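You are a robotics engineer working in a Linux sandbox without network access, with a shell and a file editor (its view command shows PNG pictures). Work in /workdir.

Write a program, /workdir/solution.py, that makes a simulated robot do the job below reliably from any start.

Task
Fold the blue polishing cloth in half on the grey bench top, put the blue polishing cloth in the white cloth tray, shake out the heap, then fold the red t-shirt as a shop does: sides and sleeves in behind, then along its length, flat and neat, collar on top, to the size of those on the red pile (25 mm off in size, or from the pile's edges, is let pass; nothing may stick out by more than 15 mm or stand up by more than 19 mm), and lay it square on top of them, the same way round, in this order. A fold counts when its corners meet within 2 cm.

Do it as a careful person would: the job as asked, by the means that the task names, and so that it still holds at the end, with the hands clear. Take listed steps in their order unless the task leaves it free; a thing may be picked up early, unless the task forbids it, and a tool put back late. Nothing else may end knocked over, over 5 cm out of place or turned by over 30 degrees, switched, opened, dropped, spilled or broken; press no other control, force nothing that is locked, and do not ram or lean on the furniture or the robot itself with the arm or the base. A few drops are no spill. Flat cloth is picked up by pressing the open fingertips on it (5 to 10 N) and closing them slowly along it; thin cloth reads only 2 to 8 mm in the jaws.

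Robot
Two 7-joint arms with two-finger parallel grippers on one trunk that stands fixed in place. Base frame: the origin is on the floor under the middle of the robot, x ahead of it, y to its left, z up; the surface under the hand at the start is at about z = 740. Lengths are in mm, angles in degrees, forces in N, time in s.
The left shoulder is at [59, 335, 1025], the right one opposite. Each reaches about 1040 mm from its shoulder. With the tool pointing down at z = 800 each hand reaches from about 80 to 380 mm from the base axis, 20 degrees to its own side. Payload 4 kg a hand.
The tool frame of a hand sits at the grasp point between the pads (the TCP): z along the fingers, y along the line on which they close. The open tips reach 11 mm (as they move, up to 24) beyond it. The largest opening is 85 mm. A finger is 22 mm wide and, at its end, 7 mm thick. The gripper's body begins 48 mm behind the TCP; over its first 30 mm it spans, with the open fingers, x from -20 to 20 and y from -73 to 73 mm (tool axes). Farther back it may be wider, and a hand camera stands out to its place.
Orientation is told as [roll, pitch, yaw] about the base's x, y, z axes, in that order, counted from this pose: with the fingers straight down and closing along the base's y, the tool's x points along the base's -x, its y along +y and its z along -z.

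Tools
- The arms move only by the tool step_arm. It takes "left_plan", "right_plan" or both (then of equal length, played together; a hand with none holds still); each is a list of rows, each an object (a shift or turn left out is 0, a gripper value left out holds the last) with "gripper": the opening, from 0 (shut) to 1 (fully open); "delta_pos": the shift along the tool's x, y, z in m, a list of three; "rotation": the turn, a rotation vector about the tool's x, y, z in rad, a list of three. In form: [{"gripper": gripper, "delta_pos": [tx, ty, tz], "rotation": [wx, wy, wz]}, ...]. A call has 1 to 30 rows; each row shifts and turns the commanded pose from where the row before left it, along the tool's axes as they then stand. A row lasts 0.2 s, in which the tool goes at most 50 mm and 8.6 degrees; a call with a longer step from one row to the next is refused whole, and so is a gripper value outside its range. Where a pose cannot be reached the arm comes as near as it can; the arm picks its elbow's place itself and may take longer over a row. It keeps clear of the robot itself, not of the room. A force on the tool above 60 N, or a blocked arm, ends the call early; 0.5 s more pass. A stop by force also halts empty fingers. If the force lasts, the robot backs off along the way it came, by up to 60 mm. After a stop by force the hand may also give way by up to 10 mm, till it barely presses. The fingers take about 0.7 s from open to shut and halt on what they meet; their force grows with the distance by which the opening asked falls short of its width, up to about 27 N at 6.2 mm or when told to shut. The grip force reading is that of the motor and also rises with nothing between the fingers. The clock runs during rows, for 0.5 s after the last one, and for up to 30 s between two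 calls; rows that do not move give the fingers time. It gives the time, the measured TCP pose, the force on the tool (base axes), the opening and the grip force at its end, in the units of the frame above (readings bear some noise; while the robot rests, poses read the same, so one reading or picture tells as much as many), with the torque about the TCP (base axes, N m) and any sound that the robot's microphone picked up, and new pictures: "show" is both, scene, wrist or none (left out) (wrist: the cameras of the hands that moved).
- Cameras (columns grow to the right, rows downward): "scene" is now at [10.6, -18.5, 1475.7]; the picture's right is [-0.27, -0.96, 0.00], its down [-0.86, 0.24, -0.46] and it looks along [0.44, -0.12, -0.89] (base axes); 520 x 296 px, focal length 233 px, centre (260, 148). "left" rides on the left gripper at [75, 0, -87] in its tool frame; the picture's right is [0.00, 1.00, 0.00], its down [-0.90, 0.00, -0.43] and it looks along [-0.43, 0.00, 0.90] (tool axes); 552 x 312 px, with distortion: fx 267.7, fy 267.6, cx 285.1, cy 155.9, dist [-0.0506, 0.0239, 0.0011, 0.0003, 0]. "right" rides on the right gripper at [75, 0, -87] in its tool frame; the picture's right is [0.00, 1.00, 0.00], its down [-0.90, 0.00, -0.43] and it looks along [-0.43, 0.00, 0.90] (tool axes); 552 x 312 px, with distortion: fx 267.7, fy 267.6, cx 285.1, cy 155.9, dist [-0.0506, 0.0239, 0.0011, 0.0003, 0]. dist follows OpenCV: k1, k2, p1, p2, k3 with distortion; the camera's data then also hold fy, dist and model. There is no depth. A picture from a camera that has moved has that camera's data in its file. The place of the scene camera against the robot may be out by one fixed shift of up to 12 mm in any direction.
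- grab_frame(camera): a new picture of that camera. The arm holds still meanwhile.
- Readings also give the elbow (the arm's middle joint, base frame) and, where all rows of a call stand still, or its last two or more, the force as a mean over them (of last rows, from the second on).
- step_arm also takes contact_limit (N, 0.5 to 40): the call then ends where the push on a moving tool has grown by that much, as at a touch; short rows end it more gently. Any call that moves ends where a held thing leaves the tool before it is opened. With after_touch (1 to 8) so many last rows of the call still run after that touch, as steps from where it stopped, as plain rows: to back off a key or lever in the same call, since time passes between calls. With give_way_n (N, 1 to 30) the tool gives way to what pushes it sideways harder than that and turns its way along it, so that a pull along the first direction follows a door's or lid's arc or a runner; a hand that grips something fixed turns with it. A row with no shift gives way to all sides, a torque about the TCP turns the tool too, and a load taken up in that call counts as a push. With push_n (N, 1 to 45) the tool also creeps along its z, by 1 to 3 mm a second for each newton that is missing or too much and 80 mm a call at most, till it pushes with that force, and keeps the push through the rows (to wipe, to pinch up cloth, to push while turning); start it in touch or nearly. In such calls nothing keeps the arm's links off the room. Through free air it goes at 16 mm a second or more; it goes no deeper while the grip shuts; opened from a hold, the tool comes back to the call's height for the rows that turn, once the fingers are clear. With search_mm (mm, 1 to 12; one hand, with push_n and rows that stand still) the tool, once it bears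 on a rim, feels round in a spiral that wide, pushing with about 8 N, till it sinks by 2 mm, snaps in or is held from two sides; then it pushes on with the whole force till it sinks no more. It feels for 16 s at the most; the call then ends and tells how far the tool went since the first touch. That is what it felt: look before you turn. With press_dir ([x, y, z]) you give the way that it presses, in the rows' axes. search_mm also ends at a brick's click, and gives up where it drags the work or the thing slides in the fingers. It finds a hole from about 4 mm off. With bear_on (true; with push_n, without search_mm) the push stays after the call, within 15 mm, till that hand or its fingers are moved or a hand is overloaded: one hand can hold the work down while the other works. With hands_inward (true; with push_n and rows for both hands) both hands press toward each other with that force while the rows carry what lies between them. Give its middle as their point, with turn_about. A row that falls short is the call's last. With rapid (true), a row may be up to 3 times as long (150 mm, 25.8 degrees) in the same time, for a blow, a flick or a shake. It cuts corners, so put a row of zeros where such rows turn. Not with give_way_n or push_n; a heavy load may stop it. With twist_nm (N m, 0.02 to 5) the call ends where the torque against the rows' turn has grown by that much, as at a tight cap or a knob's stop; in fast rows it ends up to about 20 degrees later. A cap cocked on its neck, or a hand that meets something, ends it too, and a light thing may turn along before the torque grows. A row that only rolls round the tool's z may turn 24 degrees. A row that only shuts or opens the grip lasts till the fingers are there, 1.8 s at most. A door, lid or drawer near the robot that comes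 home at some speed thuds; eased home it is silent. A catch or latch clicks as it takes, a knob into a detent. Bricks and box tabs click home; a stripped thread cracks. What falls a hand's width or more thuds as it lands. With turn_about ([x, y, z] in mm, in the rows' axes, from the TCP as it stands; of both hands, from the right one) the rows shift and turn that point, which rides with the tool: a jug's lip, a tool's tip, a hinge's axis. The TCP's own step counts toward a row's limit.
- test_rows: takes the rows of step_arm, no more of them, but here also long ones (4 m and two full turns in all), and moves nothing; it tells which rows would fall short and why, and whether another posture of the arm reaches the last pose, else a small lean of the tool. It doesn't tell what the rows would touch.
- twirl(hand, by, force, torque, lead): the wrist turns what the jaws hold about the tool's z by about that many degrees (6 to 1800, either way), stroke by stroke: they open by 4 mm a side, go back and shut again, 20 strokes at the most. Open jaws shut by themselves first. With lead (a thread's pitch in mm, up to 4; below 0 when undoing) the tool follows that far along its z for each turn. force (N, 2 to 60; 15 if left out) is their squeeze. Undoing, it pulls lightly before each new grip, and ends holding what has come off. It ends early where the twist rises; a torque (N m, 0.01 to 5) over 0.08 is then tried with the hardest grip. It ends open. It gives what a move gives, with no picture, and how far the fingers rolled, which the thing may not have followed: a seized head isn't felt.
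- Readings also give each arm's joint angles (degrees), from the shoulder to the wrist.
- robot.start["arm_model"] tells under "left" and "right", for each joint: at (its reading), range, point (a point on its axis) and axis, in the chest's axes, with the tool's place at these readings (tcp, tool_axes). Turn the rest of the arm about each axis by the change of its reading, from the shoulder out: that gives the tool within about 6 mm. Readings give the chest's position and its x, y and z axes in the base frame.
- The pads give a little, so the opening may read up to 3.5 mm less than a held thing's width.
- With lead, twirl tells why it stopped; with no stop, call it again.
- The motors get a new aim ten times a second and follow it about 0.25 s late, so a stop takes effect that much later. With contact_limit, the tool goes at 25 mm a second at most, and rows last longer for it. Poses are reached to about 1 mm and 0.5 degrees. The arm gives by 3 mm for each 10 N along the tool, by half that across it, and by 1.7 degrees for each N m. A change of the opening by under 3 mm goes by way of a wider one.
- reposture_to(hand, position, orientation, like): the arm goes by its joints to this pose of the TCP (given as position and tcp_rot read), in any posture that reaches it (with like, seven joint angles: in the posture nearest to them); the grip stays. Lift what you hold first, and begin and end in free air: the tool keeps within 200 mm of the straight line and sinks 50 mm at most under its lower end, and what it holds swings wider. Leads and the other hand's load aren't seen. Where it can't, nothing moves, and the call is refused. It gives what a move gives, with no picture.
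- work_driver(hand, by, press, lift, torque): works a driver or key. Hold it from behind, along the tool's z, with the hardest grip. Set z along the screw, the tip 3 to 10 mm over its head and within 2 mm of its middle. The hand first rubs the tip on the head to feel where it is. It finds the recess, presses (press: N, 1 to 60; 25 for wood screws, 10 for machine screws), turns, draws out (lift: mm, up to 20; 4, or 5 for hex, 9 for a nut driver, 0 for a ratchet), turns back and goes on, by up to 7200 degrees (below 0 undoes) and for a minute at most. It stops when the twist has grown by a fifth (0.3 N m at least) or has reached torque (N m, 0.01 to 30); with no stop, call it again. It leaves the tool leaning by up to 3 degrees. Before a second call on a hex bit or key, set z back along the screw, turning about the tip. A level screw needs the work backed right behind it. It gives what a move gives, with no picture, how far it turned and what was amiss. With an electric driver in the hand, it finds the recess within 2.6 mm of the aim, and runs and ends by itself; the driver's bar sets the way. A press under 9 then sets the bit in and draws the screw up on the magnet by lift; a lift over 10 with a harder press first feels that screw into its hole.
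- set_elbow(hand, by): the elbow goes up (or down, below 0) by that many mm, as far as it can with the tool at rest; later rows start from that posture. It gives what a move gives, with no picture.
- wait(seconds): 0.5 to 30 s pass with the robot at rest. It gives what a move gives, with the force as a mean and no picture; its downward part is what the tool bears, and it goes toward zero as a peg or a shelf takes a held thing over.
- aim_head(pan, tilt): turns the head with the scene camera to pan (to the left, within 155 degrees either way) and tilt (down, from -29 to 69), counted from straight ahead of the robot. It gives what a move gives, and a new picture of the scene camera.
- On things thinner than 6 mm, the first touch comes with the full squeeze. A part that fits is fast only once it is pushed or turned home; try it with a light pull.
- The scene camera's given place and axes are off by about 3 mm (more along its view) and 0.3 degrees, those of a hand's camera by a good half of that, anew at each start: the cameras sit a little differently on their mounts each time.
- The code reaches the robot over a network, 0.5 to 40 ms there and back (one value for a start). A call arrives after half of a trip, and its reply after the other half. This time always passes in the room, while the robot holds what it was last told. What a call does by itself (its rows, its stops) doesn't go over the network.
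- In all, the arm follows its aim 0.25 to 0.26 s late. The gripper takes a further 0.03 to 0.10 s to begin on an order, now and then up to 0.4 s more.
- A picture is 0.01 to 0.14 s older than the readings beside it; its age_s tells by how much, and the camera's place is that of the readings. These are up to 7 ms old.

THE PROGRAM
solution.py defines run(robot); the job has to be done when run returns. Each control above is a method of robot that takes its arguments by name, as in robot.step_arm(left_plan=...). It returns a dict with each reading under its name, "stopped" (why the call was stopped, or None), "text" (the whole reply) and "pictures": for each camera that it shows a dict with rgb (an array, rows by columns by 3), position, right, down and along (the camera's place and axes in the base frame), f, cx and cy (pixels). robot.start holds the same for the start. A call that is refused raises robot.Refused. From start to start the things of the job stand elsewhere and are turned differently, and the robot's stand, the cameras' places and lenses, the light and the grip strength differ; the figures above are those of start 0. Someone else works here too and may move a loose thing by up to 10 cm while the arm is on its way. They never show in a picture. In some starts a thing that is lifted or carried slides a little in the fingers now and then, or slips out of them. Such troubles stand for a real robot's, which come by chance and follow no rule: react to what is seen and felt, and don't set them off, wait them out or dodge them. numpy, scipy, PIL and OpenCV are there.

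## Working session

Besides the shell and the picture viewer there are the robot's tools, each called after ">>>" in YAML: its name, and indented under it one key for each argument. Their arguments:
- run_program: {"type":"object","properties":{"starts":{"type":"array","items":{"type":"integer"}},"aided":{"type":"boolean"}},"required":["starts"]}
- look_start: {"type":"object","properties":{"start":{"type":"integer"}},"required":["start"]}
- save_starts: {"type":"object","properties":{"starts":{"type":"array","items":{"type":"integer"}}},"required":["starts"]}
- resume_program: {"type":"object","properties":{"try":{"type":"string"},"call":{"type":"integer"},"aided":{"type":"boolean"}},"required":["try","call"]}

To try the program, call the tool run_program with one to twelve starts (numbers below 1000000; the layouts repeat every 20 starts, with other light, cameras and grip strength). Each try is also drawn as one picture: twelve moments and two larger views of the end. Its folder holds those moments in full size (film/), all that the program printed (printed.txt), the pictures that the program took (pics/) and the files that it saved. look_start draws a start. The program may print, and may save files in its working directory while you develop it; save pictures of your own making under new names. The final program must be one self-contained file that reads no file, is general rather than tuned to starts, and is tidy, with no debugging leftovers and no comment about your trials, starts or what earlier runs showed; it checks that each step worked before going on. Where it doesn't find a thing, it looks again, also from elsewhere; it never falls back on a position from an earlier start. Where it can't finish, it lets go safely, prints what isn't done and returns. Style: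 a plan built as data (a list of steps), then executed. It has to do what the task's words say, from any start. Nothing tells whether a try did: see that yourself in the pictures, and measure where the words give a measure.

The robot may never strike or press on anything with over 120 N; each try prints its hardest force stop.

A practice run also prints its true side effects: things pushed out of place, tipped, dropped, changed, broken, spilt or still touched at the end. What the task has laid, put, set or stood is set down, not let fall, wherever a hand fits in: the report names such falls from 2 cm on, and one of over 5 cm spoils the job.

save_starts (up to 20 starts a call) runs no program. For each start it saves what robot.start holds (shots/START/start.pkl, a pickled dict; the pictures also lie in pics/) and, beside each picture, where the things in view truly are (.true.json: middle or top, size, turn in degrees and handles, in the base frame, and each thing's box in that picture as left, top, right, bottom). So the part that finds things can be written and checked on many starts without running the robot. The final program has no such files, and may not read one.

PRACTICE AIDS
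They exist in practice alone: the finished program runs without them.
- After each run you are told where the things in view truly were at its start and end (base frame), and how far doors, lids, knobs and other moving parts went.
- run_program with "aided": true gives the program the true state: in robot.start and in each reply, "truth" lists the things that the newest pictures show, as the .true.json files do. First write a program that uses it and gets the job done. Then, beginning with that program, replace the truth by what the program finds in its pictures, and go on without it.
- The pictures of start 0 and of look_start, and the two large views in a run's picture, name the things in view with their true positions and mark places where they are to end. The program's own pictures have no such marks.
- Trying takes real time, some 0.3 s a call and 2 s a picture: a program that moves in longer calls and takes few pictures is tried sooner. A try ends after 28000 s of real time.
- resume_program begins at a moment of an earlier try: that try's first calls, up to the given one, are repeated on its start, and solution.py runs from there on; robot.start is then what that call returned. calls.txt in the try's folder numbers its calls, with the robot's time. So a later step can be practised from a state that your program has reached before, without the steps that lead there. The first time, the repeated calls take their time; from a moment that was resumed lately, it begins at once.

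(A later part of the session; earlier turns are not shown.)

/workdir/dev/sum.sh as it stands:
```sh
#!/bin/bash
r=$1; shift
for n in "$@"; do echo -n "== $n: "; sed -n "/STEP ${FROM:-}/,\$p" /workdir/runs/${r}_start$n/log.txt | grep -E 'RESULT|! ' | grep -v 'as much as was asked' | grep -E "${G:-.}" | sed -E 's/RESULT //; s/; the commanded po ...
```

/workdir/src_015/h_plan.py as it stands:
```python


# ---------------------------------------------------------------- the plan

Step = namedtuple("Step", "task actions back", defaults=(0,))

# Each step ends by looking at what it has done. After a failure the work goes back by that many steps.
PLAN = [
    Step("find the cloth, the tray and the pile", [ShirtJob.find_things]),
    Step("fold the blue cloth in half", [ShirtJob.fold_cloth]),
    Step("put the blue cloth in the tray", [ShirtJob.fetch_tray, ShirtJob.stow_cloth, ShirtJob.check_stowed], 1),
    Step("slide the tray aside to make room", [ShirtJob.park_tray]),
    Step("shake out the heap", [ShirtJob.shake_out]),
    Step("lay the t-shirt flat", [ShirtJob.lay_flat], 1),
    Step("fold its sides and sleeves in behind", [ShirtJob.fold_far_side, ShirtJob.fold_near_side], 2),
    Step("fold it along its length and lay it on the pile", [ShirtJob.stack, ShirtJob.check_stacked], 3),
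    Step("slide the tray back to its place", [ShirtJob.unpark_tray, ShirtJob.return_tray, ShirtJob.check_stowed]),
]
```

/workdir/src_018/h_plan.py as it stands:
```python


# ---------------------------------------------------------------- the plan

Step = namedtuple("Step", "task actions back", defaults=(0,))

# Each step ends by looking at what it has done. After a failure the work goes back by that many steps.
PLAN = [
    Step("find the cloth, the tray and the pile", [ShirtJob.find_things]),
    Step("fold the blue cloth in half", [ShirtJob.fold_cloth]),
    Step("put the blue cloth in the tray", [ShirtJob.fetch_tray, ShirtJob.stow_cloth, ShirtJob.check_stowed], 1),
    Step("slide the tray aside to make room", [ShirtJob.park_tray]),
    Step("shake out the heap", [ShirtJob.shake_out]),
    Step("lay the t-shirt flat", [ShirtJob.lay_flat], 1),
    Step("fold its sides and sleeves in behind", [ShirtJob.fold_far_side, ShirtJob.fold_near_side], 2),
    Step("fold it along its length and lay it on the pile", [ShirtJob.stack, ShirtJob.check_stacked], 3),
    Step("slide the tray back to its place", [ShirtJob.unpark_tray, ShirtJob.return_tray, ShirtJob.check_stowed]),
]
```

```bash
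cd /workdir; cat src/g_shirt.py
```

```text
SHIRT_LENGTH, SHIRT_WIDTH = 645.0, 450.0
HANG, LAID = vec(520, 555, BENCH_Z + 650), vec(455, -175, BENCH_Z + 6)
TO_THE_RIGHT = range(-125, -64, 5)
PACKET_Z = PILE_Z + 17
SPREADING = 14.0  # by how much the folded strip widens when it is lifted and laid again
ANY_DRAW, ODD_DRAW = (718, 722, 710, 700, 690), (670, np.inf, 0)


class ShirtJob(ClothJob):
    """The t-shirt."""

    def __init__(self, robot):
        super().__init__(robot)
        self.neck = None
        self.stacked = False

    def draw_out(self, shirt, tip):
        """Hangs the shirt from a tip and lays it out lengthwise. Returns where that tip ends."""
        p = at(shirt.inside(tip, 18))
        R = self.reaching("left", p)
        top, end = vec(865, 490, BENCH_Z + 830), vec(345, -240, BENCH_Z + 10)
        legs = [leg(left=tips_at(vec(min(p[0], 700), p[1], BENCH_Z + 200), R)),
                leg(left=self.holding("left", vec(600, (p[1] + 450) / 2, BENCH_Z + 620), 60)),
                leg(left=self.holding("left", vec(720, 420, top[2]), 80, 0)),
                leg(left=self.holding("left", top, 80)),
                leg(20, left=self.holding("left", at(mix(top, end, 0.18), BENCH_Z + 700), 70)),
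                leg(left=self.holding("left", at(mix(top, end, 0.6), BENCH_Z + 330), 45)),
                leg(left=self.holding("left", end, 25))]
        self.pinch({"left": Grip(p, R, 50)}, legs)
        self.carry(*legs[:4])
        self.carry(*legs[4:])
        self.release({"left": flat(end - top)}, 50)
        return end

    def throw(self, shirt, tips):
        """Hangs the shirt from two opposite tips, draws them apart, shakes it and lays it toward the robot."""
        top = vec(520, WORK_Y, BENCH_Z + 505)

        def laying(width):
            swing = [(590, 505), (660, 505), (715, 490), (745, 440), (745, 370)]
            end = vec(345, WORK_Y + 20, BENCH_Z + 8)
            over_pile = 28 * UP * (self.pile.outside(end - width * LEFT) < 85)
            return ([self.stretched(vec(x, WORK_Y, BENCH_Z + z), width * LEFT, 62, 150) for x, z in swing],
                    [self.stretched(vec(545, WORK_Y + 10, BENCH_Z + 180), width * LEFT, 45),
                     self.stretched(end + over_pile, width * LEFT - over_pile, 30)])

        grips, lift, _ = self.lifting(shirt, tips, 16, top, 62)
        apart = self.stretched(top, 400 * LEFT, 62, 5)
        self.pinch(grips, lift + [apart] + sum(laying(370), []))
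        self.carry(*lift)
        self.go(apart, contact_limit=2.0)
        self.expect_held(HANDS)
        width = norm(self.tips("left") - self.tips("right")) / 2 - 3
        log("RESULT width", 2 * width)
        self.carry(*self.shaking(self.pose), rapid=True)
        self.carry({**self.stretched(top, width * LEFT, 62), "rows": 4})
        swing, lay = laying(width)
        self.carry(*swing, rapid=True)
        self.carry(*lay)
        self.release({h: 0.5 * SIDE[h] * LEFT - 0.5 * AHEAD for h in HANDS}, 44)

    def unstack(self):
        """Takes the shirt off the pile again and sets it down on the bench."""
        p = at(self.pile.point(70, 60), PILE_Z + 14)
        R = self.reaching("right", p)
        legs = [leg(30, right=tips_at(p + 200 * UP, R)), leg(right=self.holding("right", p + vec(0, 60, 620), 65)),
                leg(right=self.holding("right", vec(600, 230, p[2] + 620), 65)),
                leg(right=self.holding("right", vec(520, -100, BENCH_Z + 25), 20))]
        self.pinch({"right": Grip(p, R, 70)}, legs)
        self.carry(*legs[:1])
        self.stacked = False
        self.carry(*legs[1:])
        self.release({"right": -LEFT}, 60)

    def on_seam(self, side):
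        """The point of the outline on a shoulder or the top of a sleeve, that far left of the shirt's middle line."""
        seam = self.neck.point(-yoke_drop(side), side)
        return self.shirt.edge[np.argmin(np.linalg.norm(self.shirt.edge - seam, axis=1))]

    def untangle(self, tip, spans):
        """Draws the shirt out, again and again by its lowest tip, till it spans enough. Returns its two ends."""
        for count, enough in enumerate(spans):
            self.mind_time()
            end = self.draw_out(self.shirt, tip)
            self.shirt = shirt = self.find_shirt()
            tips = max(itertools.combinations(shirt.corners(1), 2), key=lambda pair: norm(pair[0] - pair[1]))
            log("RESULT span", norm(tips[0] - tips[1]))
            if norm(tips[0] - tips[1]) > enough:
                break
            tip = shirt.farthest_from(end)
            if count == 2:
                # A shirt that hangs from hem and collar by turns has its sleeves at the sides.
                sideways = across(flat(tip - end))
                tip = shirt.edge[np.argmax(np.abs((shirt.edge - shirt.centre) @ sideways))]
        return tips

    def shake_out(self):
        """Hangs and shakes the heap by its farthest tips until it lies face up with its neck and shoulders open."""
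        if self.stacked:
            self.unstack()
        self.shirt = self.find_shirt()
        tip, spans = self.shirt.farthest_from(self.shirt.centre), ANY_DRAW
        for angle in itertools.cycle((0, 40, -40)):
            tips = self.untangle(tip, spans)
            self.throw(self.shirt, tips)
            self.shirt = shirt = self.find_shirt()
            error, self.neck = find_neck(shirt, range(-70, 71, 5))
            log("RESULT neck", error, heading(self.neck.way), "area", shirt.area / 1000, "up" if self.face_up() else "down")
            if error > min(5.2, shirt.area / 42000) or shirt.area < 160000 or not 28 < abs(heading(self.neck.way)) < 58:
                tip, spans = shirt.farthest_along(toward(angle)), ANY_DRAW
            elif self.face_up():
                return
            else:
                # Every draw turns the shirt over; after one from this sleeve it falls face up.
                tip, spans = self.on_seam(V["sleeve"]), ODD_DRAW

    def shoulder_grip(self, h, points, closing):
        """A pinch that closes as nearly along that line as the arm allows and does not stretch the yoke."""
        p = points[h]

        def cost(angle):
            R = self.gripping(h, p, turn(UP, angle) @ closing)
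            return abs(angle) / 2 + np.degrees(np.arccos(-0.9999 * R[2, 2])) + self.awkwardness(h, p, R)

        R = self.gripping(h, p, turn(UP, min(range(-80, 91, 10), key=cost)) @ closing)
        return Grip(p, R, 44, 22 * (R[:, 1] @ flat(points[OTHER[h]] - p)) * R[:, 1])

    def spread(self):
        """Hangs the shirt by its shoulders, draws them apart and lays it across the bench, collar to the right."""
        neck, points = self.neck, {h: at(self.shirt.inside(self.on_seam(190 * SIDE[h]), 14)) for h in HANDS}
        grips = {h: self.shoulder_grip(h, points, turn(UP, 15 * SIDE[h]) @ neck.way) for h in HANDS}
        held = {h: g.p + g.slide for h, g in grips.items()}
        middle, half = (held["left"] + held["right"]) / 2, (held["left"] - held["right"]) / 2
        line = heading(LAID - HANG) + 90
        angle = wrap(heading(half) - 90) + 90 - line

        def both(centre, turned, tilt, wider, speed=48.0):
            poses = {}
            tips = {h: centre + SIDE[h] * (norm(half) + wider) * toward(line + angle * (1 - turned)) for h in HANDS}
            for h, p in tips.items():
                inward = max(np.interp(p[0], (330, 650), (75, 30)), -SIDE[h] * heading(p - self.chain[h].shoulder))
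                yaw = heading(grips[h].R[:, 1]) + 90 - angle * turned
                poses[h] = self.holding(h, p, max(tilt, self.leaning(h, tips)), -SIDE[h] * inward, yaw)
            return leg(speed, **poses)

        over, low = vec(490, 130, HANG[2]), HANG - 125 * UP
        halfway = mix(over, HANG, 0.5)

        def laying(wider):
            hang = [both(mix(over, HANG, 0.8), 1, 70, wider, 30), both(HANG, 1, 70, wider, 15)]
            return hang + [{**hang[-1], "rows": 3}], [
                both(low, 1, 65, wider, 25), both(mix(low, LAID, 0.2) + 40 * UP, 1, 55, wider, 25),
                both(mix(low, LAID, 0.6), 1, 25, wider, 35), both(LAID, 1, 0, wider - 8, 35)]

        lift = [leg(30, **{h: tips_at(p + 60 * UP, grips[h].R) for h, p in held.items()})]
        lift += [both(mix(middle, over, s), 0.7 * s * s, 70 * s, 0) for s in (0.35, 0.6, 0.8, 1.0)]
        lift += [{**both(halfway, 0.9, 70, 0), "rows": rows} for rows in (1, 3)]
        apart = both(halfway, 0.9, 70, 40, 3)
        self.pinch(grips, lift + [apart] + sum(laying(20), []))
        self.carry(*lift)
        self.go(apart, contact_limit=2.0)
        self.expect_held(HANDS)
        wider = norm(self.tips("left") - self.tips("right")) / 2 - norm(half) - 7
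        log("RESULT wider", wider, 2 * (wider + norm(half)))
        for legs in laying(wider):
            self.carry(*legs)
        self.release({h: -0.7 * LEFT + 0.3 * SIDE[h] * AHEAD for h in HANDS}, 40)

    def face_up(self):
        chest = Box(self.neck.point(-230, 0), self.neck.way, 260, 300)
        return ((self.view.light > 1.15) & self.shirt.mask & (chest.outside(GRID) < 0)).sum() * CELL ** 2 > 60

    def hem_corners(self):
        way = self.neck.way
        return {side: at(self.shirt.farthest_along(side * across(way) - way)) for side in (1, -1)}

    def survey_shirt(self, reach=115.0):
        """Looks steeply down on the shirt where it has been spread. Returns by how much its yoke is out of shape."""
        self.shirt = self.find_shirt(self.look(left=self.view_pose("left", vec(510, 310, BENCH_Z), 580, -90, 10),
                                               right=self.view_pose("right", vec(480, -35, BENCH_Z), 580, 90, 14)))
        error, self.neck = find_neck(self.shirt, TO_THE_RIGHT, reach)
        return error

    def lay_flat(self):
        """Spreads the shirt by its shoulders till it lies smooth and face up."""
        for _ in range(2):
            self.spread()
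            error = self.survey_shirt(150)
            hem = self.neck.local(np.array(list(self.hem_corners().values())))
            (length, skew), width = hem.mean(0), norm(hem[0] - hem[1])
            log("RESULT flat", error, heading(self.neck.way), "up" if self.face_up() else "down", "hem", length, skew, width, "area", self.shirt.area / 1000)
            if error > 4.6 or self.shirt.area < 240000 or not self.face_up():
                break
            if error < 3.6 and width > SHIRT_WIDTH - 50 and abs(length + SHIRT_LENGTH) < 38 and abs(skew) < 75:
                return
        raise Failed("the t-shirt does not come to lie flat")

    def fold_side(self, side, shoulder, hem):
        """Lifts the fold line of one side, so that the side and its sleeve hang, and lays the body back over them."""
        line = flat(hem - shoulder)
        ends = {h: self.shirt.crossing((shoulder + hem) / 2, SIDE[h] * line) for h in HANDS}
        out = -side * across(line)
        points = {"left": ends["left"] - 17 * line, "right": ends["right"] + 18 * line}
        grips = {h: Grip(p, self.gripping(h, p, out), {"left": 58, "right": 44}[h]) for h, p in points.items()}
        drag, pull = 14, 22

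        def both(height, lean, speed, rows=1, pull=0.0, drag=0.0):
            places = {h: p + height * (UP - out) + 5 * UP + drag * out + SIDE[h] * pull * line for h, p in points.items()}
            return leg(speed, rows, **{h: tips_at(p, self.rolled(h, p, grips[h].R, -out, lean)) for h, p in places.items()})

        hang = 200
        legs = [both(30, 0, 15, 1, pull / 2), both(hang + 35, 0, 30, 1, pull), both(hang + 30, 0, 5, 3, pull), both(hang - 40, 5, 18, 1, pull),
                both(12, 25, 24, 1, pull, drag), both(0, 30, 6, 1, 2, drag)]
        self.pinch(grips, legs)
        log("RESULT fold", side, "held", self.opening("left"), self.opening("right"))
        self.carry(*legs[:3])
        self.carry(*legs[3:])
        self.release({h: out + 0.2 * SIDE[h] * line for h in HANDS}, 24)

    def sides(self, depths):
        """The shirt's far and near edges at these distances below the collar, and the way toward the collar."""
        way = self.shirt.box(self.neck.way).way
        return [np.array([self.shirt.crossing(self.neck.centre - d * way, s * across(way)) for d in depths])
                for s in (1, -1)] + [way]

    def fold_far_side(self):
        hem, half = self.hem_corners(), (self.pile.width - SPREADING) / 2
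        self.fold_side(1, self.neck.point(-yoke_drop(half), half), mix(hem[-1], hem[1], 0.5 + half / SHIRT_WIDTH))

    def fold_near_side(self):
        self.survey_shirt()
        far, _, way = self.sides((90, 590))
        self.fold_side(-1, *(far - (self.pile.width - SPREADING + 2) * across(way)))

    def check_strip(self):
        error = self.survey_shirt()
        far, near, way = self.sides((70, 200, 360, 500, 590))
        widths, middles = (far - near) @ across(way), ((far + near) / 2 - self.neck.centre) @ across(way)
        log("RESULT strip", error, middles, widths, "top", TRUTH.get("red t-shirt", {}).get("top_z"))
        if error > 4.5 or np.abs(widths - self.pile.width).max() > 30 or np.abs(middles).max() > 28:
            raise Failed("the t-shirt's sides do not lie folded in")

    def stack(self):
        """Lifts the strip at its cross fold, so that the hem's half hangs behind, and lays it on the pile."""
        self.find_pile()
        pile, neck, strip, hem = self.pile, self.neck, self.shirt.box(-LEFT), self.hem_corners()
        line = flat(across(neck.way) + flat(hem[1] - hem[-1]))
        opening, half, length = 80, 62, pile.length + 20
        ridge = opening / 2 - 6
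        middle = sum(self.shirt.crossing(neck.centre - length * strip.way, side * line) for side in (1, -1)) / 2
        points = {h: middle + half * SIDE[h] * line for h in HANDS}
        end = pile.point(ridge - 6 - pile.length / 2, 0) + 14 * UP
        needed = self.reaching("left", end + half * across(pile.way), heading(pile.way) - 90)
        tilts = {"left": max(30, np.degrees(np.arccos(-0.9999 * needed[2, 2]))), "right": 28}
        grips = {h: Grip(p, self.reaching(h, p, heading(-SIDE[h] * line), tilts[h]), opening) for h, p in points.items()}
        angle = wrap(heading(across(pile.way)) - heading(line))
        hang = length - ridge

        def both(centre, half, turned, lean, speed=35.0, rows=1):
            yaw, poses = turn(UP, angle * turned), {}
            for h in HANDS:
                p, R = centre + SIDE[h] * half * (yaw @ line), yaw @ grips[h].R
                axes = self.giving(h, p, R, -across(yaw @ line), lean)
                poses[h] = tips_at(p + 12 * ((axes - R)[:, 2] @ yaw @ line) * (yaw @ line), axes)
            return leg(speed, rows, **poses)

        top = middle + vec(0, -120, hang + 25)
        start = end + hang * pile.way + hang * UP
        over = start + 25 * UP

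        def laying(half):
            return ([both(top + (over - top) * s + 25 * (1 - s) * UP, half, t, 50 * s) for s, t in ((0.25, 0.6), (0.5, 0.9), (0.75, 1), (1, 1))],
                    [both(over, half, 1, 50, 5, 4)] +
                    [both(start + (end - start) * s, half, 1, 50 + (30 - 50) * s, 20) for s in (0.05, 0.25, 0.5, 0.75, 1)])

        taut = half + 3
        lift = [both(middle + 60 * UP, half + 2, 0, 0, 15), both(top, taut, 0.15, 0, 30)]
        carry, lay = laying(taut)
        self.pinch(grips, lift + carry + lay, None, 9)
        held = self.opening("left"), self.opening("right")
        self.carry(*lift)
        log("RESULT mid", "held", *held, self.opening("left"), self.opening("right"), "apart", 2 * taut)
        self.carry(*carry)
        self.snap("scene")
        self.carry(*lay)
        self.stacked = True
        self.release({h: 0.3 * SIDE[h] * across(pile.way) - pile.way for h in HANDS}, 28)

    def pat(self, places):
        """Pats the shirt on the pile with the open fingertips; places holds (along, left, opening)."""
        pile = self.pile
        R = self.reaching("right", pile.centre, heading(pile.way))

        def over(place, height, speed=48.0):
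            p = pile.point(*place[:2]) + height * UP
            return leg(speed, right=tips_at(p, self.nearest("right", p, R), place[2]))

        first = leg(left=self.watching("left"), **over(places[0], 160)["poses"])
        legs = [over(place, *step) for place in places for step in ((62,), (13, 17), (13,), (62, 25))]
        self.begin([first] + legs[1::4])
        self.move(*legs, over(places[-1], 160))

    def smooth_packet(self):
        rows = np.linspace(20 - self.pile.length / 2, self.pile.length / 2 - 45, 7)
        self.pat([(along, 88, 60) for along in rows] + [(along, 0, 30) for along in rows[-2::-1]]
                 + [(along, -88, 60) for along in rows])

    def packet_height(self):
        """How high the shirt stands above the pile, seen level from the side."""
        pile, R = self.pile, aim(heading(self.pile.way) - 90, 50, 180)
        above, level = (leg(left=(pile.point(0, left) + height * UP - R @ CAMERA_PLACE, R, WIDE))
                        for left, height in ((540, 160), (480, 44)))
        self.begin([above, level], self.HALVES[:1])
        self.move(level)
        picture = self.snap("left")[0]
        self.move(above)
        heights = np.arange(20.0, 100.0)
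        plane = pile.point(np.arange(-180.0, 181.0, 2)[:, None], 0) + heights[:, None, None] * UP
        red = reddish(picture.warp(picture.colour, picture.project(plane)))
        log_side(self, picture)
        return heights[np.argmax(red.sum(1) < 3)]

    def check_square(self):
        pile = self.pile
        packet, printed = self.see_pile(PACKET_Z)
        off, box = pile.extents(packet.edge) - self.pile_extents, packet.box(pile.way)
        error, neck = find_neck(packet, heading(pile.way) + np.arange(-10, 11, 5), 100)
        sticking_out = np.abs(box.local(packet.edge)[:, 1]).max() - box.width / 2
        log("RESULT packet off", off.T.ravel(), "size", off[1] - off[0], "out", sticking_out, "neck", error, pile.local(neck.centre), "top", TRUTH.get("red t-shirt", {}).get("top_z"))
        if (np.abs([*off, off[1] - off[0]]).max() > 24 or sticking_out > 15 or len(printed) < 300
                or error > 4.5 or abs(pile.local(neck.centre)[1]) > 25):
            raise Failed("the t-shirt does not lie neat and square on the pile")

    def check_flat(self):
        height = self.packet_height()
        log("RESULT height", PILE_Z + height)
        if height > 47:
            raise Failed("a part of the t-shirt stands up")
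```

```bash
cd /workdir; cat src/h_plan.py dev/dbg.py dev/e13.py
```

```text
# ---------------------------------------------------------------- the plan

# After a failure the hands let go and the work goes back by so many steps, as often as tries allows.
Step = namedtuple("Step", "task actions back tries", defaults=(0, 6))

PLAN = [
    Step("find the cloth, the tray and the pile", [ShirtJob.find_things, ShirtJob.true_up_camera], 0, 3),
    Step("fold the blue cloth in half", [ShirtJob.fold_cloth]),
    Step("put the blue cloth in the tray", [ShirtJob.fetch_tray, ShirtJob.stow_cloth, ShirtJob.check_stowed], 1),
    Step("slide the tray aside to make room", [ShirtJob.park_tray]),
    Step("shake out the heap", [ShirtJob.shake_out], 0, 12),
    Step("lay the t-shirt flat", [ShirtJob.lay_flat], 1),
    Step("fold its sides and sleeves in behind", [ShirtJob.fold_far_side, ShirtJob.fold_near_side], 2),
    Step("see that it is as wide as the pile", [ShirtJob.check_strip], 3),
    Step("fold it along its length and lay it on the pile", [ShirtJob.stack], 1),
    Step("pat it flat and see that it lies neat and square",
         [ShirtJob.smooth_packet, ShirtJob.check_square, ShirtJob.check_flat], 5, 4),
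    Step("slide the tray back to its place", [ShirtJob.return_tray, ShirtJob.check_stowed], 0, 3),
]


def attempt(job, actions):
    """Runs the actions. Returns what went wrong, if anything did."""
    try:
        for action in actions:
            log("STEP", action.__name__, _N[0])
            action(job)
    except (Failed, job.robot.Refused) as trouble:
        log("RESULT FAILED", action.__name__, trouble)
        return str(trouble) or "the robot refused a move"
    return None


def run(robot):
    job, failures, i = ShirtJob(robot), [0] * len(PLAN), 0
    while i < len(PLAN):
        step = PLAN[i]
        trouble = attempt(job, step.actions)
        if not trouble:
            i += 1
            continue
        print(f"Could not {step.task}: {trouble}.")
        attempt(job, [ShirtJob.let_go])
        failures[i] += 1
        if failures[i] >= step.tries or job.time_left() < 150 * step.back:
            remaining = PLAN[i:] if attempt(job, [ShirtJob.return_tray]) else PLAN[i:-1] or PLAN[2:3]
            attempt(job, [ShirtJob.let_go])
            print("Not done:", "; ".join(rest.task for rest in remaining))
            return
        i -= step.back
    print("The job is done.")


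# ================================================================ development aids
import os, re, time, pickle, traceback
np.set_printoptions(precision=0, suppress=True, linewidth=200)
_T0 = time.time()
TRUTH = {}
_N = [0]
def log(*a):
    with open("log.txt", "a") as f: print(*[round(x, 1) if isinstance(x, float) else x for x in a], file=f)
def start_no():
    m = re.search(r"start(\d+)", os.getcwd())
    return int(m.group(1)) if m else 0
def _s(x): return str(np.round(np.array(x)).astype(int).tolist()).replace(" ", "")
def _note(r):
    for t in r.get("truth") or []:
        key = t["name"]
        if "top" in t or key == "folded red t-shirt" and t["centre"][2] < 768: continue
        old, TRUTH[key] = TRUTH.get(key), t
        k = "own_corners" if "own_corners" in t else "centre"
        if old is None or np.abs(np.array(old[k]) - t[k]).max() > 2.5:
            C = np.array(t[k])
            if "blue" in key: log("   T blue gap", _s(C[0] - C[3]), _s(C[1] - C[2]), "c", _s(t["centre"]), "top", t["top_z"])
            elif key == "red t-shirt": log("   T shirt", _s(C), "neck", _s(t["neck"]), "top", t["top_z"], "open", t["lies_open"])
            elif any(w in key for w in ("tray", "shirt")): log("   T", key, _s(C), t.get("yaw"), t.get("size"))
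_call = Arms.call
def _logged(self, name, **kw):
    who = [f.name for f in traceback.extract_stack()[:-1] if f.name not in ("go", "move", "run", "<module>", "<lambda>", "look") and f.name[0] != "_"][-2:]
    try:
        r = _call(self, name, **kw)
    except Exception as e:
        log("REFUSED", name, who, e)
        raise
    _N[0] += 1
    if name != "grab_frame":
        hands = [h for h in HANDS if h + "_plan" in kw or kw.get("hand") == h]
        n = max([len(kw.get(h + "_plan", [])) for h in HANDS])
        extra = [l for l in r["text"].split("\n") if not l.startswith(("left_", "right_", "t:", "chest", "head", "pictures", "stops so far")) and "allow a turn" not in l]
        log(f"[{_N[0]} {time.time()-_T0:.0f}s t={r.get('t')}] {'/'.join(who)} {name if name != 'step_arm' else n}",
            *[f"| {h[0]} {_s(r[h+'_position'])} F{[round(v,1) for v in self.force(h).tolist()]} o{r[h+'_opening']} j{_s(r[h+'_joint angles'])}".replace(", ", ",") for h in hands],
            *["\n    ! " + l.replace("hand out of reach, approached as far as the arm can", "short").replace("(1 is at the shoulder)", "") for l in extra])
    _note(r)
    return r
Arms.call = _logged
_init = Arms.__init__
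def _init2(self, robot):
    if "arm_model" not in robot.start:
        robot.start["arm_model"] = pickle.load(open("/workdir/shots/0/start.pkl", "rb"))["arm_model"]
    _note(robot.start)
    _init(self, robot)
Arms.__init__ = _init2
_begin0 = Arms.begin
def _begin(self, *a, **k):
    c = _begin0(self, *a, **k)
    if c > 45: log("   plan cost", round(c, 1))
    return c
Arms.begin = _begin
_search0 = Bench.search
def _search(self, what, finder, pictures=None):
    def _finder(pictures):
        z = {"pile": PILE_Z}.get(what, 744)
        name = f"v{_N[0]:03d}_{what.split()[-1].split('-')[-1]}"
        cv2.imwrite(name + ".jpg", np.clip(TopView(pictures, z).colour * 140, 0, 255).astype(np.uint8)[::-1, ::-1, ::-1], [cv2.IMWRITE_JPEG_QUALITY, 97])
        found = finder(pictures)
        b = found if isinstance(found, Box) else None if found is None else (found[0] if isinstance(found, tuple) else found).box()
        log("   see", name, *([_s(b.centre), round(heading(b.way), 1), round(b.length), round(b.width)] if b else ["NOTHING"]))
        return found
    return _search0(self, what, _finder, pictures)
Bench.search = _search

_choose0 = Arms.choose
def _choose(self, legs, halves=Arms.HALVES):
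    cost, ways = _choose0(self, legs, halves)
    if cost > 45:
        a, b = ways["left"][3], ways["right"][3]
        g = (np.linalg.norm(a[:, :, None] - b[:, None], axis=-1) - Chain.RADII[:, None] - Chain.RADII).min((1, 2))
        sh = [((x - vec(SHELF_X, SHELF_LEFT, SHELF_Z)) * vec(1, -1, 1)).min(-1) + Chain.RADII for x in (a, b)]
        log("   plan cost parts", ways["left"][0], ways["right"][0], "gap", g.min(), g.argmin(), len(g), "shelf", *[(round(s.max()), s.max(1).argmax().item()) for s in sh])
    return cost, ways
Arms.choose = _choose

_v = start_no() % 12
V = dict(sleeve=[300, 325][_v % 2])

def log_side(j, picture):
    a, z = np.meshgrid(np.arange(-200, 200, 400 / 350), np.arange(865, 770, -.5))
    P = j.pile.centre * (1, 1, 0) + a[..., None] * j.pile.way + z[..., None] * UP
    im = np.clip(picture.warp(picture.colour, picture.project(P)) * 120, 0, 255).astype(np.uint8)[..., ::-1].copy()
    im[10::20, ::6] = (0, 255, 0)
    cv2.imwrite(f"side{_N[0]}.jpg", im, [1, 97])

LIMIT = 3000
Bench.time_left = lambda j: 9999 if time.time() - _T0 < LIMIT else -1
def check(j):
    for f in (j.check_square, j.check_flat):
        try: f()
        except Failed as e: log("RESULT no:", e)
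def more(j):
    rows = np.linspace(42 - j.pile.length / 2, j.pile.length / 2 - 25, 7)
    j.pat([(a, 98, 60) for a in rows] + [(a, 0, 70) for a in rows[-2::-1]] + [(a, -98, 60) for a in rows])
def stereo(j):
    for a, l in ((0, -70), (0, 0), (0, 70), (60, 0)):
        j.look(right=j.view_pose("right", j.pile.point(a, l), 300, heading(j.pile.way)))
        log("stereo", _N[0])
PLAN[9] = Step("", [check, ShirtJob.smooth_packet, check, more, check, stereo])

class Stop(Exception): pass
def _stop(*a): raise Stop()
ClothJob.open_cloth = _stop
_run = run
def run(robot):
    try: _run(robot)
    except Stop: log("RESULT stop")
```

```bash
cd /workdir; G='camera|strip|mid|packet|height|no:' W=130 dev/sum.sh 019 96 99 101 102 103 104 105 106 107; grep 'T folded' runs/019_start*/log.txt | cut -c1-120
```

```text
== 96: camera 2.5 1.7 723 287 100;strip 2.4 [11. 11. 11. 13. 9.] [275. 265. 267. 275. 277.] top 764;mid held 6.1 8.2 6.1 7.8 apart 130;packet off [ -1. 8. -13. -2.] size [ 8. 11.] out 6.2 neck 2.0 [190. -12.] top 842;height 851;no: a part of the t-shirt stands up;packet off [ -1. 5. -15. 0.] size [ 6. 15.] out 9.0 neck 2.2 [189. -12.] top 829;height 836;no: a part of the t-shirt stands up;packet off [ -2. 5. -15. 0.] size [ 7. 15.] out 9.0 neck 2.4 [188. -11.] top 828;height 834;no: a part of the t-shirt stands up;
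== 99: camera -0.3 1.0 722 288 100;strip 1.9 [13. 13. 14. 15. 13.] [256. 258. 268. 270. 273.] top 764;mid held 8.5 6.4 7.4 6.4 apart 130;packet off [ -4. -5. -13. -4.] size [-1. 9.] out 8.8 neck 2.9 [182. -2.] top 826;height 828;packet off [ -6. -3. -14. 1.] size [ 3. 14.] out 12 neck 2.8 [184. -4.] top 819;height 824;packet off [ -6. -2. -13. 2.] size [ 4. 14.] out 11 neck 2.5 [184. -5.] top 818;height 821;
== 101: camera -0.8 -1.7 720 287 99;strip 2.2 [-8. -8. -8. -6. -9.] [271. 267. 273. 280. 281.] top 765;mid held 8.8 7.7 8.3 7.1 apart 130;packet off [ -2. 9. -14. -1.] size [11. 13.] out 7.7 neck 1.4 [190. -10.] top 825;height 827;packet off [ -3. 6. -14. 2.] size [ 8. 16.] out 7.9 neck 1.6 [189. -8.] top 817;height 820;packet off [ -3. 5. -14. 3.] size [ 8. 16.] out 8.3 neck 2.1 [190. -6.] top 815;height 819;
== 102: camera 1.4 0.1 722 286 100;strip 2.5 [12. 15. 15. 13. 13.] [276. 268. 274. 274. 275.] top 763;mid held 8.9 7.9 7.9 7.2 apart 130;packet off [-2. -3. -9. 6.] size [-1. 15.] out 7.0 neck 2.4 [183. -2.] top 825;height 827;packet off [-3. -3. -8. 7.] size [ 0. 16.] out 6.6 neck 2.5 [184. -1.] top 819;height 824;packet off [-4. -4. -9. 8.] size [ 0. 17.] out 7.8 neck 2.8 [183. -2.] top 820;height 823;
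== 103: camera 0.7 1.1 722 286 99;strip 2.7 [13. 15. 18. 17. 14.] [276. 269. 273. 278. 275.] top 768;mid held 7.0 8.9 6.2 7.4 apart 130;packet off [-3. 9. -4. -5.] size [12. -1.] out 4.6 neck 3.6 [192. 22.] top 842;height 847;no: a part of the t-shirt stands up;packet off [-4. 8. -4. -4.] size [13. -0.] out 5.2 neck 3.5 [190. 20.] top 831;height 834;no: a part of the t-shirt stands up;packet off [-4. 10. -3. -3.] size [14. 0.] out 4.8 neck 3.3 [190. 21.] top 829;height 831;
== 104: camera 2.8 1.0 722 288 100;strip 2.3 [4. 1. 2. 4. 2.] [276. 268. 270. 278. 280.] top 766;mid held 6.9 8.0 6.1 8.0 apart 130;packet off [ -3. 5. -11. -1.] size [ 8. 10.] out 5.9 neck 2.1 [184. 5.] top 838;height 842;no: a part of the t-shirt stands up;packet off [ -4. 6. -15. 7.] size [ 9. 22.] out 10 neck 1.8 [184. 1.] top 822;height 824;packet off [ -4. 6. -14. 8.] size [10. 23.] out 11 neck 1.7 [185. 1.] top 820;height 823;
== 105: camera 0.9 -0.1 723 287 99;strip 2.6 [-1. -5. -6. -1. -3.] [276. 262. 260. 271. 272.] top 766;mid held 7.7 8.3 6.5 7.9 apart 130;packet off [ 0. 8. -9. -4.] size [7. 5.] out 9.9 neck 2.0 [192. -10.] top 838;height 848;no: a part of the t-shirt stands up;packet off [ -3. 8. -11. -3.] size [10. 7.] out 10 neck 2.0 [192. -10.] top 830;height 836;no: a part of the t-shirt stands up;packet off [ -3. 9. -12. -1.] size [13. 11.] out 12 neck 2.0 [193. -9.] top 830;height 837;no: a part of the t-shirt stands up;
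== 106: camera -1.3 -0.4 721 288 99;strip 2.5 [-16. -13. -10. -11. -13.] [269. 267. 267. 266. 271.] top 764;mid held 7.8 7.8 7.4 7.0 apart 130;packet off [ -6. -3. -11. 1.] size [ 3. 12.] out 6.7 neck 2.5 [183. 2.] top 832;height 833;no: a part of the t-shirt stands up;packet off [ -6. -1. -15. -1.] size [ 5. 14.] out 7.1 neck 2.6 [182. -0.] top 821;height 826;packet off [ -6. -1. -14. -0.] size [ 5. 13.] out 5.8 neck 2.7 [183. -1.] top 822;height 827;
== 107: camera -1.9 1.5 723 287 100;strip 2.6 [-2. -3. -4. -2. -0.] [273. 270. 275. 282. 289.] top 763;mid held 8.5 8.6 7.3 8.1 apart 130;packet off [ -6. -6. -11. 2.] size [ 0. 14.] out 2.7 neck 2.7 [184. -0.] top 833;height 836;no: a part of the t-shirt stands up;packet off [ -8. -6. -12. 5.] size [ 2. 17.] out 6.0 neck 2.5 [185. -2.] top 819;height 824;packet off [ -9. -5. -12. 7.] size [ 4. 18.] out 6.6 neck 2.6 [184. -2.] top 819;height 820;
runs/019_start100/log.txt:   T folded red t-shirt [447,-571,777] -101.0 [286.0, 372.0, 20.0]
runs/019_start101/log.txt:   T folded red t-shirt [495,-524,777] -77.0 [286.0, 372.0, 20.0]
runs/019_start102/log.txt:   T folded red t-shirt [521,-539,777] -101.0 [286.0, 372.0, 20.0]
runs/019_start103/log.txt:   T folded red t-shirt [465,-589,777] -95.0 [286.0, 372.0, 20.0]
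runs/019_start104/log.txt:   T folded red t-shirt [507,-597,777] -79.0 [286.0, 372.0, 20.0]
runs/019_start105/log.txt:   T folded red t-shirt [497,-570,777] -71.0 [286.0, 372.0, 20.0]
runs/019_start106/log.txt:   T folded red t-shirt [466,-608,777] -82.0 [286.0, 372.0, 20.0]
runs/019_start107/log.txt:   T folded red t-shirt [480,-545,777] -111.0 [286.0, 372.0, 20.0]
runs/019_start96/log.txt:   T folded red t-shirt [480,-575,777] -82.0 [286.0, 372.0, 20.0]
runs/019_start97/log.txt:   T folded red t-shirt [508,-615,777] -87.0 [286.0, 372.0, 20.0]
runs/019_start98/log.txt:   T folded red t-shirt [427,-536,777] -84.0 [286.0, 372.0, 20.0]
runs/019_start99/log.txt:   T folded red t-shirt [497,-528,777] -73.0 [286.0, 372.0, 20.0]
```

```bash
cd /workdir; cat src/a_head.py src/b_motion.py
```

```text
import itertools
from collections import namedtuple

import cv2
import numpy as np
from scipy import ndimage, optimize
from scipy.spatial import cKDTree
from scipy.spatial.transform import Rotation as Rot

HANDS = ("left", "right")
SIDE = {"left": 1.0, "right": -1.0}
OTHER = {"left": "right", "right": "left"}
AHEAD, LEFT, UP = np.eye(3)
FINGERS_DOWN = np.diag([-1.0, 1.0, -1.0])
WIDE = 85.0

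# The fixed furniture, in mm in the base frame.
BENCH_Z = 740.0
BENCH_NEAR, BENCH_FAR, BENCH_RIGHT, BENCH_LEFT = 208.0, 988.0, -830.0, 500.0
SHELF_X, SHELF_LEFT, SHELF_Z = 775.0, 230.0, 1305.0


class Failed(Exception):
    """A step did not work."""


# ---------------------------------------------------------------- geometry

def vec(*v):
    return np.array(v, float)


def norm(v):
    return float(np.linalg.norm(v))


def unit(v):
    return np.asarray(v, float) / max(norm(v), 1e-9)


def at(p, z=BENCH_Z):
    return vec(p[0], p[1], z)


def flat(v):
    return unit(at(v, 0.0))


def across(v):
    """The level direction a quarter turn to the left of v."""
    return vec(-v[1], v[0], 0.0)


def heading(v):
    return float(np.degrees(np.arctan2(v[1], v[0])))


def toward(angle):
    return vec(np.cos(np.radians(angle)), np.sin(np.radians(angle)), 0.0)


def wrap(angle, period=360.0):
    return (angle + period / 2) % period - period / 2


def turn(axis, angle):
    return Rot.from_rotvec(unit(axis) * np.radians(angle)).as_matrix()


def mix(a, b, s):
    return a + (b - a) * s


def blend(R0, R1, s):
    return R0 @ Rot.from_rotvec(Rot.from_matrix(R0.T @ R1).as_rotvec() * s).as_matrix()


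def aim(azimuth=0.0, tilt=0.0, spin=0.0):
    """Tool axes with the fingers leaning by tilt toward azimuth and closing across that way."""
    return Rot.from_euler("ZYZ", [azimuth, -tilt, 180 + spin], degrees=True).as_matrix() @ FINGERS_DOWN


def tip_reach(opening):
    """How far the fingertips stand beyond the TCP at this opening."""
    return 24.2 - 57.15 * (1 - np.sqrt(1 - ((opening / 2 - 6) / 57.15) ** 2))


def tips_at(p, R, opening=0.0):
    """The pose that has the fingertips centred over p and their lowest edge at its height."""
    tcp = p - tip_reach(opening) * R[:, 2] + 7 * at(R[:, 0], 0) * np.clip(5 * R[2, 0], -1, 1)
    tcp[2] += 13 * abs(R[2, 0]) + (opening / 2 + 7) * abs(R[2, 1])
    return tcp, R, opening


# ---------------------------------------------------------------- arms

class Chain:
    """Kinematics of one arm."""

    UPPER, FORE, TOOL = 421.0, 314.5, 309.5
    RADII = np.array([55] * 6 + [48] * 4 + [50] * 4 + [42, 16, 32, 36], float)

    def __init__(self, start, hand):
        model = start["arm_model"][hand]
        chest = vec(*start["chest position"])
        self.side = SIDE[hand]
        self.q0 = np.radians(model["at"])
        self.low, self.high = np.radians(model["range"]).T
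        self.points = np.array(model["point"]) + chest
        self.axes = np.array([unit(a) for a in model["axis"]])
        self.skew = np.array([np.cross(np.eye(3), a) for a in self.axes])
        self.tcp = np.array(model["tcp"]) + chest
        self.R = Rot.from_matrix(np.array(model["tool_axes"]).T).as_matrix()
        self.shoulder = at(self.points[0], self.points[1][2])

    def forward(self, q):
        d = (q - self.q0)[:, None, None]
        turns = np.eye(3) + np.sin(d) * self.skew + (1 - np.cos(d)) * (self.skew @ self.skew)
        R, t = np.eye(3), np.zeros(3)
        points, axes = np.empty((7, 3)), np.empty((7, 3))
        for i in range(7):
            points[i], axes[i] = R @ self.points[i] + t, R @ self.axes[i]
            R = R @ turns[i]
            t = points[i] - R @ self.points[i]
        return R @ self.tcp + t, R @ self.R, points, axes

    def follow(self, q, p, R, rounds=5):
        """The joints after the least motion from q to the pose, and by how many mm it is missed."""
        for i in range(rounds + 1):
            p1, R1, points, axes = self.forward(q)
            D = R @ R1.T
            e = np.r_[(p - p1) / 300, (D[2, 1] - D[1, 2]) / 2, (D[0, 2] - D[2, 0]) / 2, (D[1, 0] - D[0, 1]) / 2]
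            if norm(e) < 2e-3 or i == rounds:
                return q, 300 * norm(e)
            a, r = axes.T, (p1 - points).T / 300
            J = np.vstack([a[[1, 2, 0]] * r[[2, 0, 1]] - a[[2, 0, 1]] * r[[1, 2, 0]], a])
            for _ in range(2):
                wanted = q + J.T @ np.linalg.solve(J @ J.T + 1e-3 * np.eye(6), e)
                stuck = (wanted < q) & (q <= self.low) | (wanted > q) & (q >= self.high)
                if not stuck.any():
                    break
                J[:, stuck] = 0
            q = np.clip(q + (wanted - q) / max(1, 2 * norm(wanted - q)), self.low, self.high)

    def elbow(self, span, swivel=0.0):
        """The upper arm for a wrist that is span from the shoulder, swung outward by swivel from on top."""
        d, axis = norm(span), unit(span)
        along = np.clip((d * d + self.UPPER ** 2 - self.FORE ** 2) / (2 * d), -self.UPPER, self.UPPER)
        out = np.cross(axis, unit(across(span + 0.6 * max(0, span[2]) * AHEAD)))
        out = unit(out if swivel == 0 else turn(axis, -self.side * swivel) @ out)
        return along * axis + np.sqrt(self.UPPER ** 2 - along ** 2) * out

    def postures(self, p, R):
        """Joint angles that reach the pose, for several places of the elbow."""
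        span = p - self.TOOL * R[:, 2] - self.shoulder
        if not 240 < norm(span) < self.UPPER + self.FORE - 2:
            return []
        found = []
        for swivel in (-25, 1, 20, 40, 60, 80, 100):
            upper = self.elbow(span, swivel)
            z, fore = unit(upper), unit(span - upper)
            y = unit(np.cross(z, fore))
            a = Rot.from_matrix(np.c_[np.cross(y, z), y, z]).as_euler("ZYZ")
            wrist = np.c_[np.cross(y, fore), y, fore].T @ R @ np.diag([-1.0, -1.0, 1.0])
            b = Rot.from_matrix(wrist).as_euler("ZYZ")
            for c in (b, b * (1, -1, 1) + (np.pi, 0, np.pi)):
                s = self.side
                q = wrap(vec(-s * a[0], a[1], s * a[2], np.arccos(z @ fore), s * c[0], c[1], s * c[2]), 2 * np.pi)
                q, miss = self.follow(q, p, R, 12)
                if miss < 2:
                    found.append(q)
        return found

    def spheres(self, q):
        """Centres of spheres (sized as in RADII) that cover the arm, the gripper and its camera."""
        p, R, points, _ = self.forward(q)
        elbow, wrist = points[3], p - self.TOOL * R[:, 2]
        tool = np.array([[0, 0, -309], [0, 0, -245], [0, 0, -185], [0, 0, -125], [0, 0, -65], [0, 0, -5],
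                         [75, 0, -100], [55, 0, -170]], float)
        return np.vstack([np.linspace(self.shoulder, elbow, 6), np.linspace(elbow, wrist, 6)[1:-1], p + tool @ R.T])

    def strain(self, qs, balls):
        """How near a run of postures comes to the joints' ends, the furniture and the trunk."""
        room = np.degrees(np.minimum(qs - self.low, self.high - qs)).min(0)
        cost = (np.maximum(0, 1 - room / vec(20, 10, 20, 5, 20, 8, 20)) ** 2).sum() * 30
        body = np.delete(balls, 15, 1)
        radii = np.delete(self.RADII, 15)
        cost += max(0, BENCH_Z + 45 - (body[:, :12, 2] - radii[:12]).min())
        cost += max(0, BENCH_Z + 15 - (body[:, 15:, 2] - radii[15:]).min())
        cost += max(0, (body[..., 0] + radii).max() - BENCH_FAR)
        into_shelf = ((balls - vec(SHELF_X, SHELF_LEFT, SHELF_Z)) * vec(1, -1, 1)).min(-1) + self.RADII
        cost += 2 * max(0, into_shelf.max() + 15)
        cost += max(0, 110 - (np.hypot(body[:, 2:, 0], body[:, 2:, 1]) - radii[2:]).min())
        return cost + np.abs(np.diff(qs, axis=0)).max(1).sum() * 0.6


def leg(speed=48.0, rows=1, **poses):
    """A straight piece of a path: per hand (position, axes, opening); speed is in mm a row."""
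    return {"speed": speed, "rows": rows, "poses": poses}


def between(a, b, s):
    return a[0] + (b[0] - a[0]) * s, blend(a[1], b[1], s), a[2] + (b[2] - a[2]) * s


def degrees_apart(R0, R1):
    return np.degrees(np.arccos(np.clip((np.trace(R0.T @ R1) - 1) / 2, -1, 1)))


def clearance(a, b):
    """The least gap between the spheres of two arms."""
    return (np.linalg.norm(a[..., None, :] - b[..., None, :, :], axis=-1) - Chain.RADII[:, None] - Chain.RADII).min()


class Arms:
    """Moves both hands along paths of absolute poses. A gripper works as well turned by half a turn
    about its fingers; self.half says for each hand which way round it is used at present."""

    HALVES = (np.eye(3), np.diag([-1.0, -1.0, 1.0]))
    JOINT_STEP = np.radians(9.5)

    def __init__(self, robot):
        self.robot = robot
        self.last = robot.start
        self.chain = {h: Chain(robot.start, h) for h in HANDS}
        self.half = {h: np.eye(3) for h in HANDS}
        self.pose = {}
        for h in HANDS:
            self.adopt(h)

    def opening(self, h):
        return self.last[h + "_opening"]

    def force(self, h):
        return vec(*self.last.get(h + "_mean force", self.last[h + "_wrist_force"]))

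    def joints(self, h):
        return np.radians(self.last[h + "_joint angles"])

    def position(self, h):
        return vec(*self.last[h + "_position"])

    def axes(self, h):
        return Rot.from_euler("xyz", self.last[h + "_tcp_rot"], degrees=True).as_matrix() @ FINGERS_DOWN

    def tips(self, h):
        p, R, opening = self.pose[h]
        return p - tips_at(vec(0, 0, 0), R, opening)[0]

    def holds(self, h):
        return self.pose[h][2] == 0 and self.opening(h) > 0.8

    def adopt(self, h, opening=None):
        """Takes the measured pose as the commanded one, as the robot does after a stop."""
        if opening is None:
            shut = self.opening(h) < 12 or self.last[h + "_finger_force"] > 15
            opening = 0.0 if shut else min(WIDE, self.opening(h))
        self.pose[h] = (self.position(h), self.axes(h) @ self.half[h], opening)

    def shifted(self, h, by=0.0, opening=None):
        p, R, w = self.pose[h]
        return p + by, R, w if opening is None else opening

    def awkwardness(self, h, p, R, point=(0, 0, 24)):
        """0 if an arm easily brings that point of its tool to p with these axes, else more."""
        chain = self.chain[h]
        wrist = p - R @ (vec(*point) + Chain.TOOL * UP)
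        span = wrist - chain.shoulder
        d, bend = norm(span), np.degrees(np.arccos(0.999 * unit(span - chain.elbow(span)) @ R[:, 2]))
        room = min(norm(wrist[:2]), norm((wrist - self.chain[OTHER[h]].shoulder)[:2]))
        return max(0, 0.7 * (d - 690), 5 * (d - 712), 5 * (275 - d), 3 * (bend - 102), 5 * (205 - room),
                   (170 - wrist[0]) * np.clip(-SIDE[h] * wrist[1] / 100, 0, 2))

    def reaching(self, h, p, azimuth=None, tilt=0.0, point=(0, 0, 24)):
        """Tool axes that lean along azimuth, as nearly by tilt as lets that point of the tool reach p."""
        azimuth = heading(p - self.chain[h].shoulder) if azimuth is None else azimuth

        def cost(t):
            return abs(t - tilt) + self.awkwardness(h, p, aim(azimuth, t), point)

        return aim(azimuth, tilt if cost(tilt) == 0 else min(tilt + np.arange(-70, 71, 1.5), key=cost))

    def nearest(self, h, p, R):
        """The tool axes nearest to R with which the fingertips reach p."""
        def bent(v):
            return R @ Rot.from_rotvec(np.radians([v[0], v[1], 0])).as_matrix()

        if self.awkwardness(h, p, R) == 0:
            return R
        return bent(optimize.minimize(lambda v: norm(v) + self.awkwardness(h, p, bent(v)), (0, 0), method="Nelder-Mead",
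                                      tol=0.5, options={"initial_simplex": [(0, 0), (15, 0), (0, 15)]}).x)

    def call(self, name, **arguments):
        reply = getattr(self.robot, name)(**arguments)
        if "left_position" in reply:
            self.last = reply
        return reply

    @staticmethod
    def pieces(start, legs, most_turn=8.4):
        """For each leg: its first poses, its last poses and the number of rows that it needs."""
        for piece in legs:
            end = {**start, **piece["poses"]}
            need = max(max(norm(end[h][0] - start[h][0]) / piece["speed"],
                           degrees_apart(start[h][1], end[h][1]) / most_turn) for h in HANDS)
            yield start, end, max(piece["rows"], int(np.ceil(need - 1e-6)))
            start = end

    def rows(self, legs, rapid=False):
        """The poses row by row, slowed where a joint would have to turn too fast."""
        q = {h: self.joints(h) for h in HANDS}
        rows = []
        for start, end, n in self.pieces(dict(self.pose), legs, 25.0 if rapid else 8.4):
            grid = np.linspace(0, 1, 2 * n + 1)
            time = np.full(2 * n, 0.5)
            for h in HANDS:
                if start[h] is not end[h] and not rapid:
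                    for i, s in enumerate(grid):
                        p, R, _ = between(start[h], end[h], s)
                        before, q[h] = q[h], self.chain[h].follow(q[h], p, R @ self.half[h])[0]
                        if i:
                            time[i - 1] = max(time[i - 1], min(4, np.abs(q[h] - before).max() / self.JOINT_STEP))
            clock = np.r_[0, np.cumsum(time)]
            for t in np.linspace(0, clock[-1], int(np.ceil(clock[-1] - 1e-6)) + 1)[1:]:
                rows.append({h: between(start[h], end[h], np.interp(t, clock, grid)) for h in HANDS})
        return rows

    def go(self, *legs, **options):
        """Runs the legs. Returns the reason if the robot stopped on the way."""
        hands = [h for h in HANDS if any(h in piece["poses"] for piece in legs)]
        rows = self.rows(legs, options.get("rapid", False))
        while rows:
            plans = {h + "_plan": [] for h in hands}
            for row in rows[:30]:
                for h in hands:
                    (p0, R0, _), (p1, R1, opening) = self.pose[h], row[h]
                    R0, R1 = R0 @ self.half[h], R1 @ self.half[h]
                    plans[h + "_plan"].append({"gripper": float(np.clip(opening / WIDE, 0, 1)),
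                                               "delta_pos": (R0.T @ (p1 - p0) / 1000).tolist(),
                                               "rotation": Rot.from_matrix(R0.T @ R1).as_rotvec().tolist()})
                    self.pose[h] = row[h]
            stopped = self.call("step_arm", **plans, **options)["stopped"]
            for h in HANDS:
                if stopped:
                    self.adopt(h)
                elif norm(self.position(h) - self.pose[h][0]) > 4 + 1.5 * norm(self.force(h)):
                    self.adopt(h, self.pose[h][2])
            if stopped:
                return stopped
            rows = rows[30:] and self.rows([leg(49.0, **rows[30])]) + rows[31:]
        return None

    def move(self, *legs, **options):
        """Runs legs on which nothing should stop the robot."""
        stopped = self.go(*legs, **options)
        if stopped:
            raise Failed(f"the robot stopped ({stopped})")

    def options(self, h, legs, halves):
        """Ways for one arm to run the legs, as (cost, half turn, posture to begin in, spheres)."""
        chain, now = self.chain[h], self.joints(h)
        first = {**self.pose, **legs[0]["poses"]}
        coarse = [{**piece, "speed": max(70.0, piece["speed"]), "rows": 1} for piece in legs[1:]]
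        rest, rapid = [], [False] * 12
        for piece, (a, b, n) in zip(coarse, self.pieces(first, coarse, 14.0)):
            rest += [between(a[h], b[h], s) for s in np.linspace(0, 1, n + 1)[1:]]
            rapid += [piece["speed"] > 70] * n

        def trace(q, poses, half):
            qs, worst = [q], 0.0
            for p, R, _ in poses:
                if worst < 40:
                    q, miss = chain.follow(q, p, R @ half)
                    worst = max(worst, miss)
                qs.append(q)
            return qs, worst

        def option(half, q):
            if q is None:
                here = (self.pose[h][0], self.pose[h][1] @ self.half[h] @ half, 0.0)
                qs, miss = trace(now, [between(here, first[h], s) for s in np.linspace(0, 1, 13)[1:]] + rest, half)
            else:
                qs, miss = trace(q, rest, half)
                qs = list(np.linspace(now, q, 13))[:-1] + qs
            balls = np.array([chain.spheres(x) for x in qs[1:]])
            haste = np.degrees(np.abs(np.diff(qs, axis=0))[rapid].max(initial=0))
            cost = chain.strain(np.array(qs), balls) + 5 * max(0, miss - 2) + 2 * max(0, haste - 11)
            cost += 2 * qs[12][2] ** 2 + (0 if q is None else 4)
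            return cost, half, q, balls

        if h not in legs[0]["poses"]:
            return [option(self.half[h], None)]
        found = [option(half, q) for half in halves for q in [None] + chain.postures(first[h][0], first[h][1] @ half)]
        return sorted(found, key=lambda way: way[0])[:12]

    def choose(self, legs, halves=HALVES):
        """The cost of the best pair of ways for both arms, and that pair."""
        best = None
        for pair in itertools.product(*(self.options(h, legs, halves) for h in HANDS)):
            cost = pair[0][0] + pair[1][0] + 30 * max(0, 1 - clearance(pair[0][3], pair[1][3]) / 50) ** 2
            if best is None or cost < best[0]:
                best = cost, dict(zip(HANDS, pair))
        return best

    def begin(self, legs, halves=HALVES):
        """Runs the first leg, through free air, into postures from which all the others can follow."""
        cost, ways = self.choose(legs, halves)
        first = legs[0]["poses"]
        for h in first:
            p, R, opening = self.pose[h]
            self.pose[h], self.half[h] = (p, R @ self.half[h] @ ways[h][1], opening), ways[h][1]
        direct = {h: first[h] for h in first if ways[h][2] is None}
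        if len(direct) == len(first):
            self.go(leg(**direct))
        else:
            order = sorted(first, key=lambda h: -min(clearance(ways[h][3][:12], ways[OTHER[h]][3][0]),
                                                     clearance(ways[h][3][11], ways[OTHER[h]][3][:12])))
            for h in order + order[:1]:
                if self.arrived({h: first[h]}, 10):
                    continue
                if h in direct:
                    self.go(leg(**direct))
                else:
                    self.reposture(h, first[h], ways[h][2])
        if len(direct) < len(first) or not self.arrived(first, 4):
            self.go(legs[0])
        if not self.arrived(first, 15):
            raise Failed("a hand cannot get to its place")
        return cost

    def arrived(self, poses, within):
        return all(norm(self.position(h) - p) < within and degrees_apart(self.axes(h) @ self.half[h], R) < within / 2
                   for h, (p, R, _) in poses.items())

    def reposture(self, h, pose, q):
        angles = Rot.from_matrix(pose[1] @ self.half[h] @ FINGERS_DOWN).as_euler("xyz", degrees=True)
        try:
            self.call("reposture_to", hand=h, position=pose[0].tolist(), orientation=angles.tolist(),
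                      like=np.degrees(q).tolist())
        except self.robot.Refused:
            return False
        self.adopt(h, self.pose[h][2])
        return True
```

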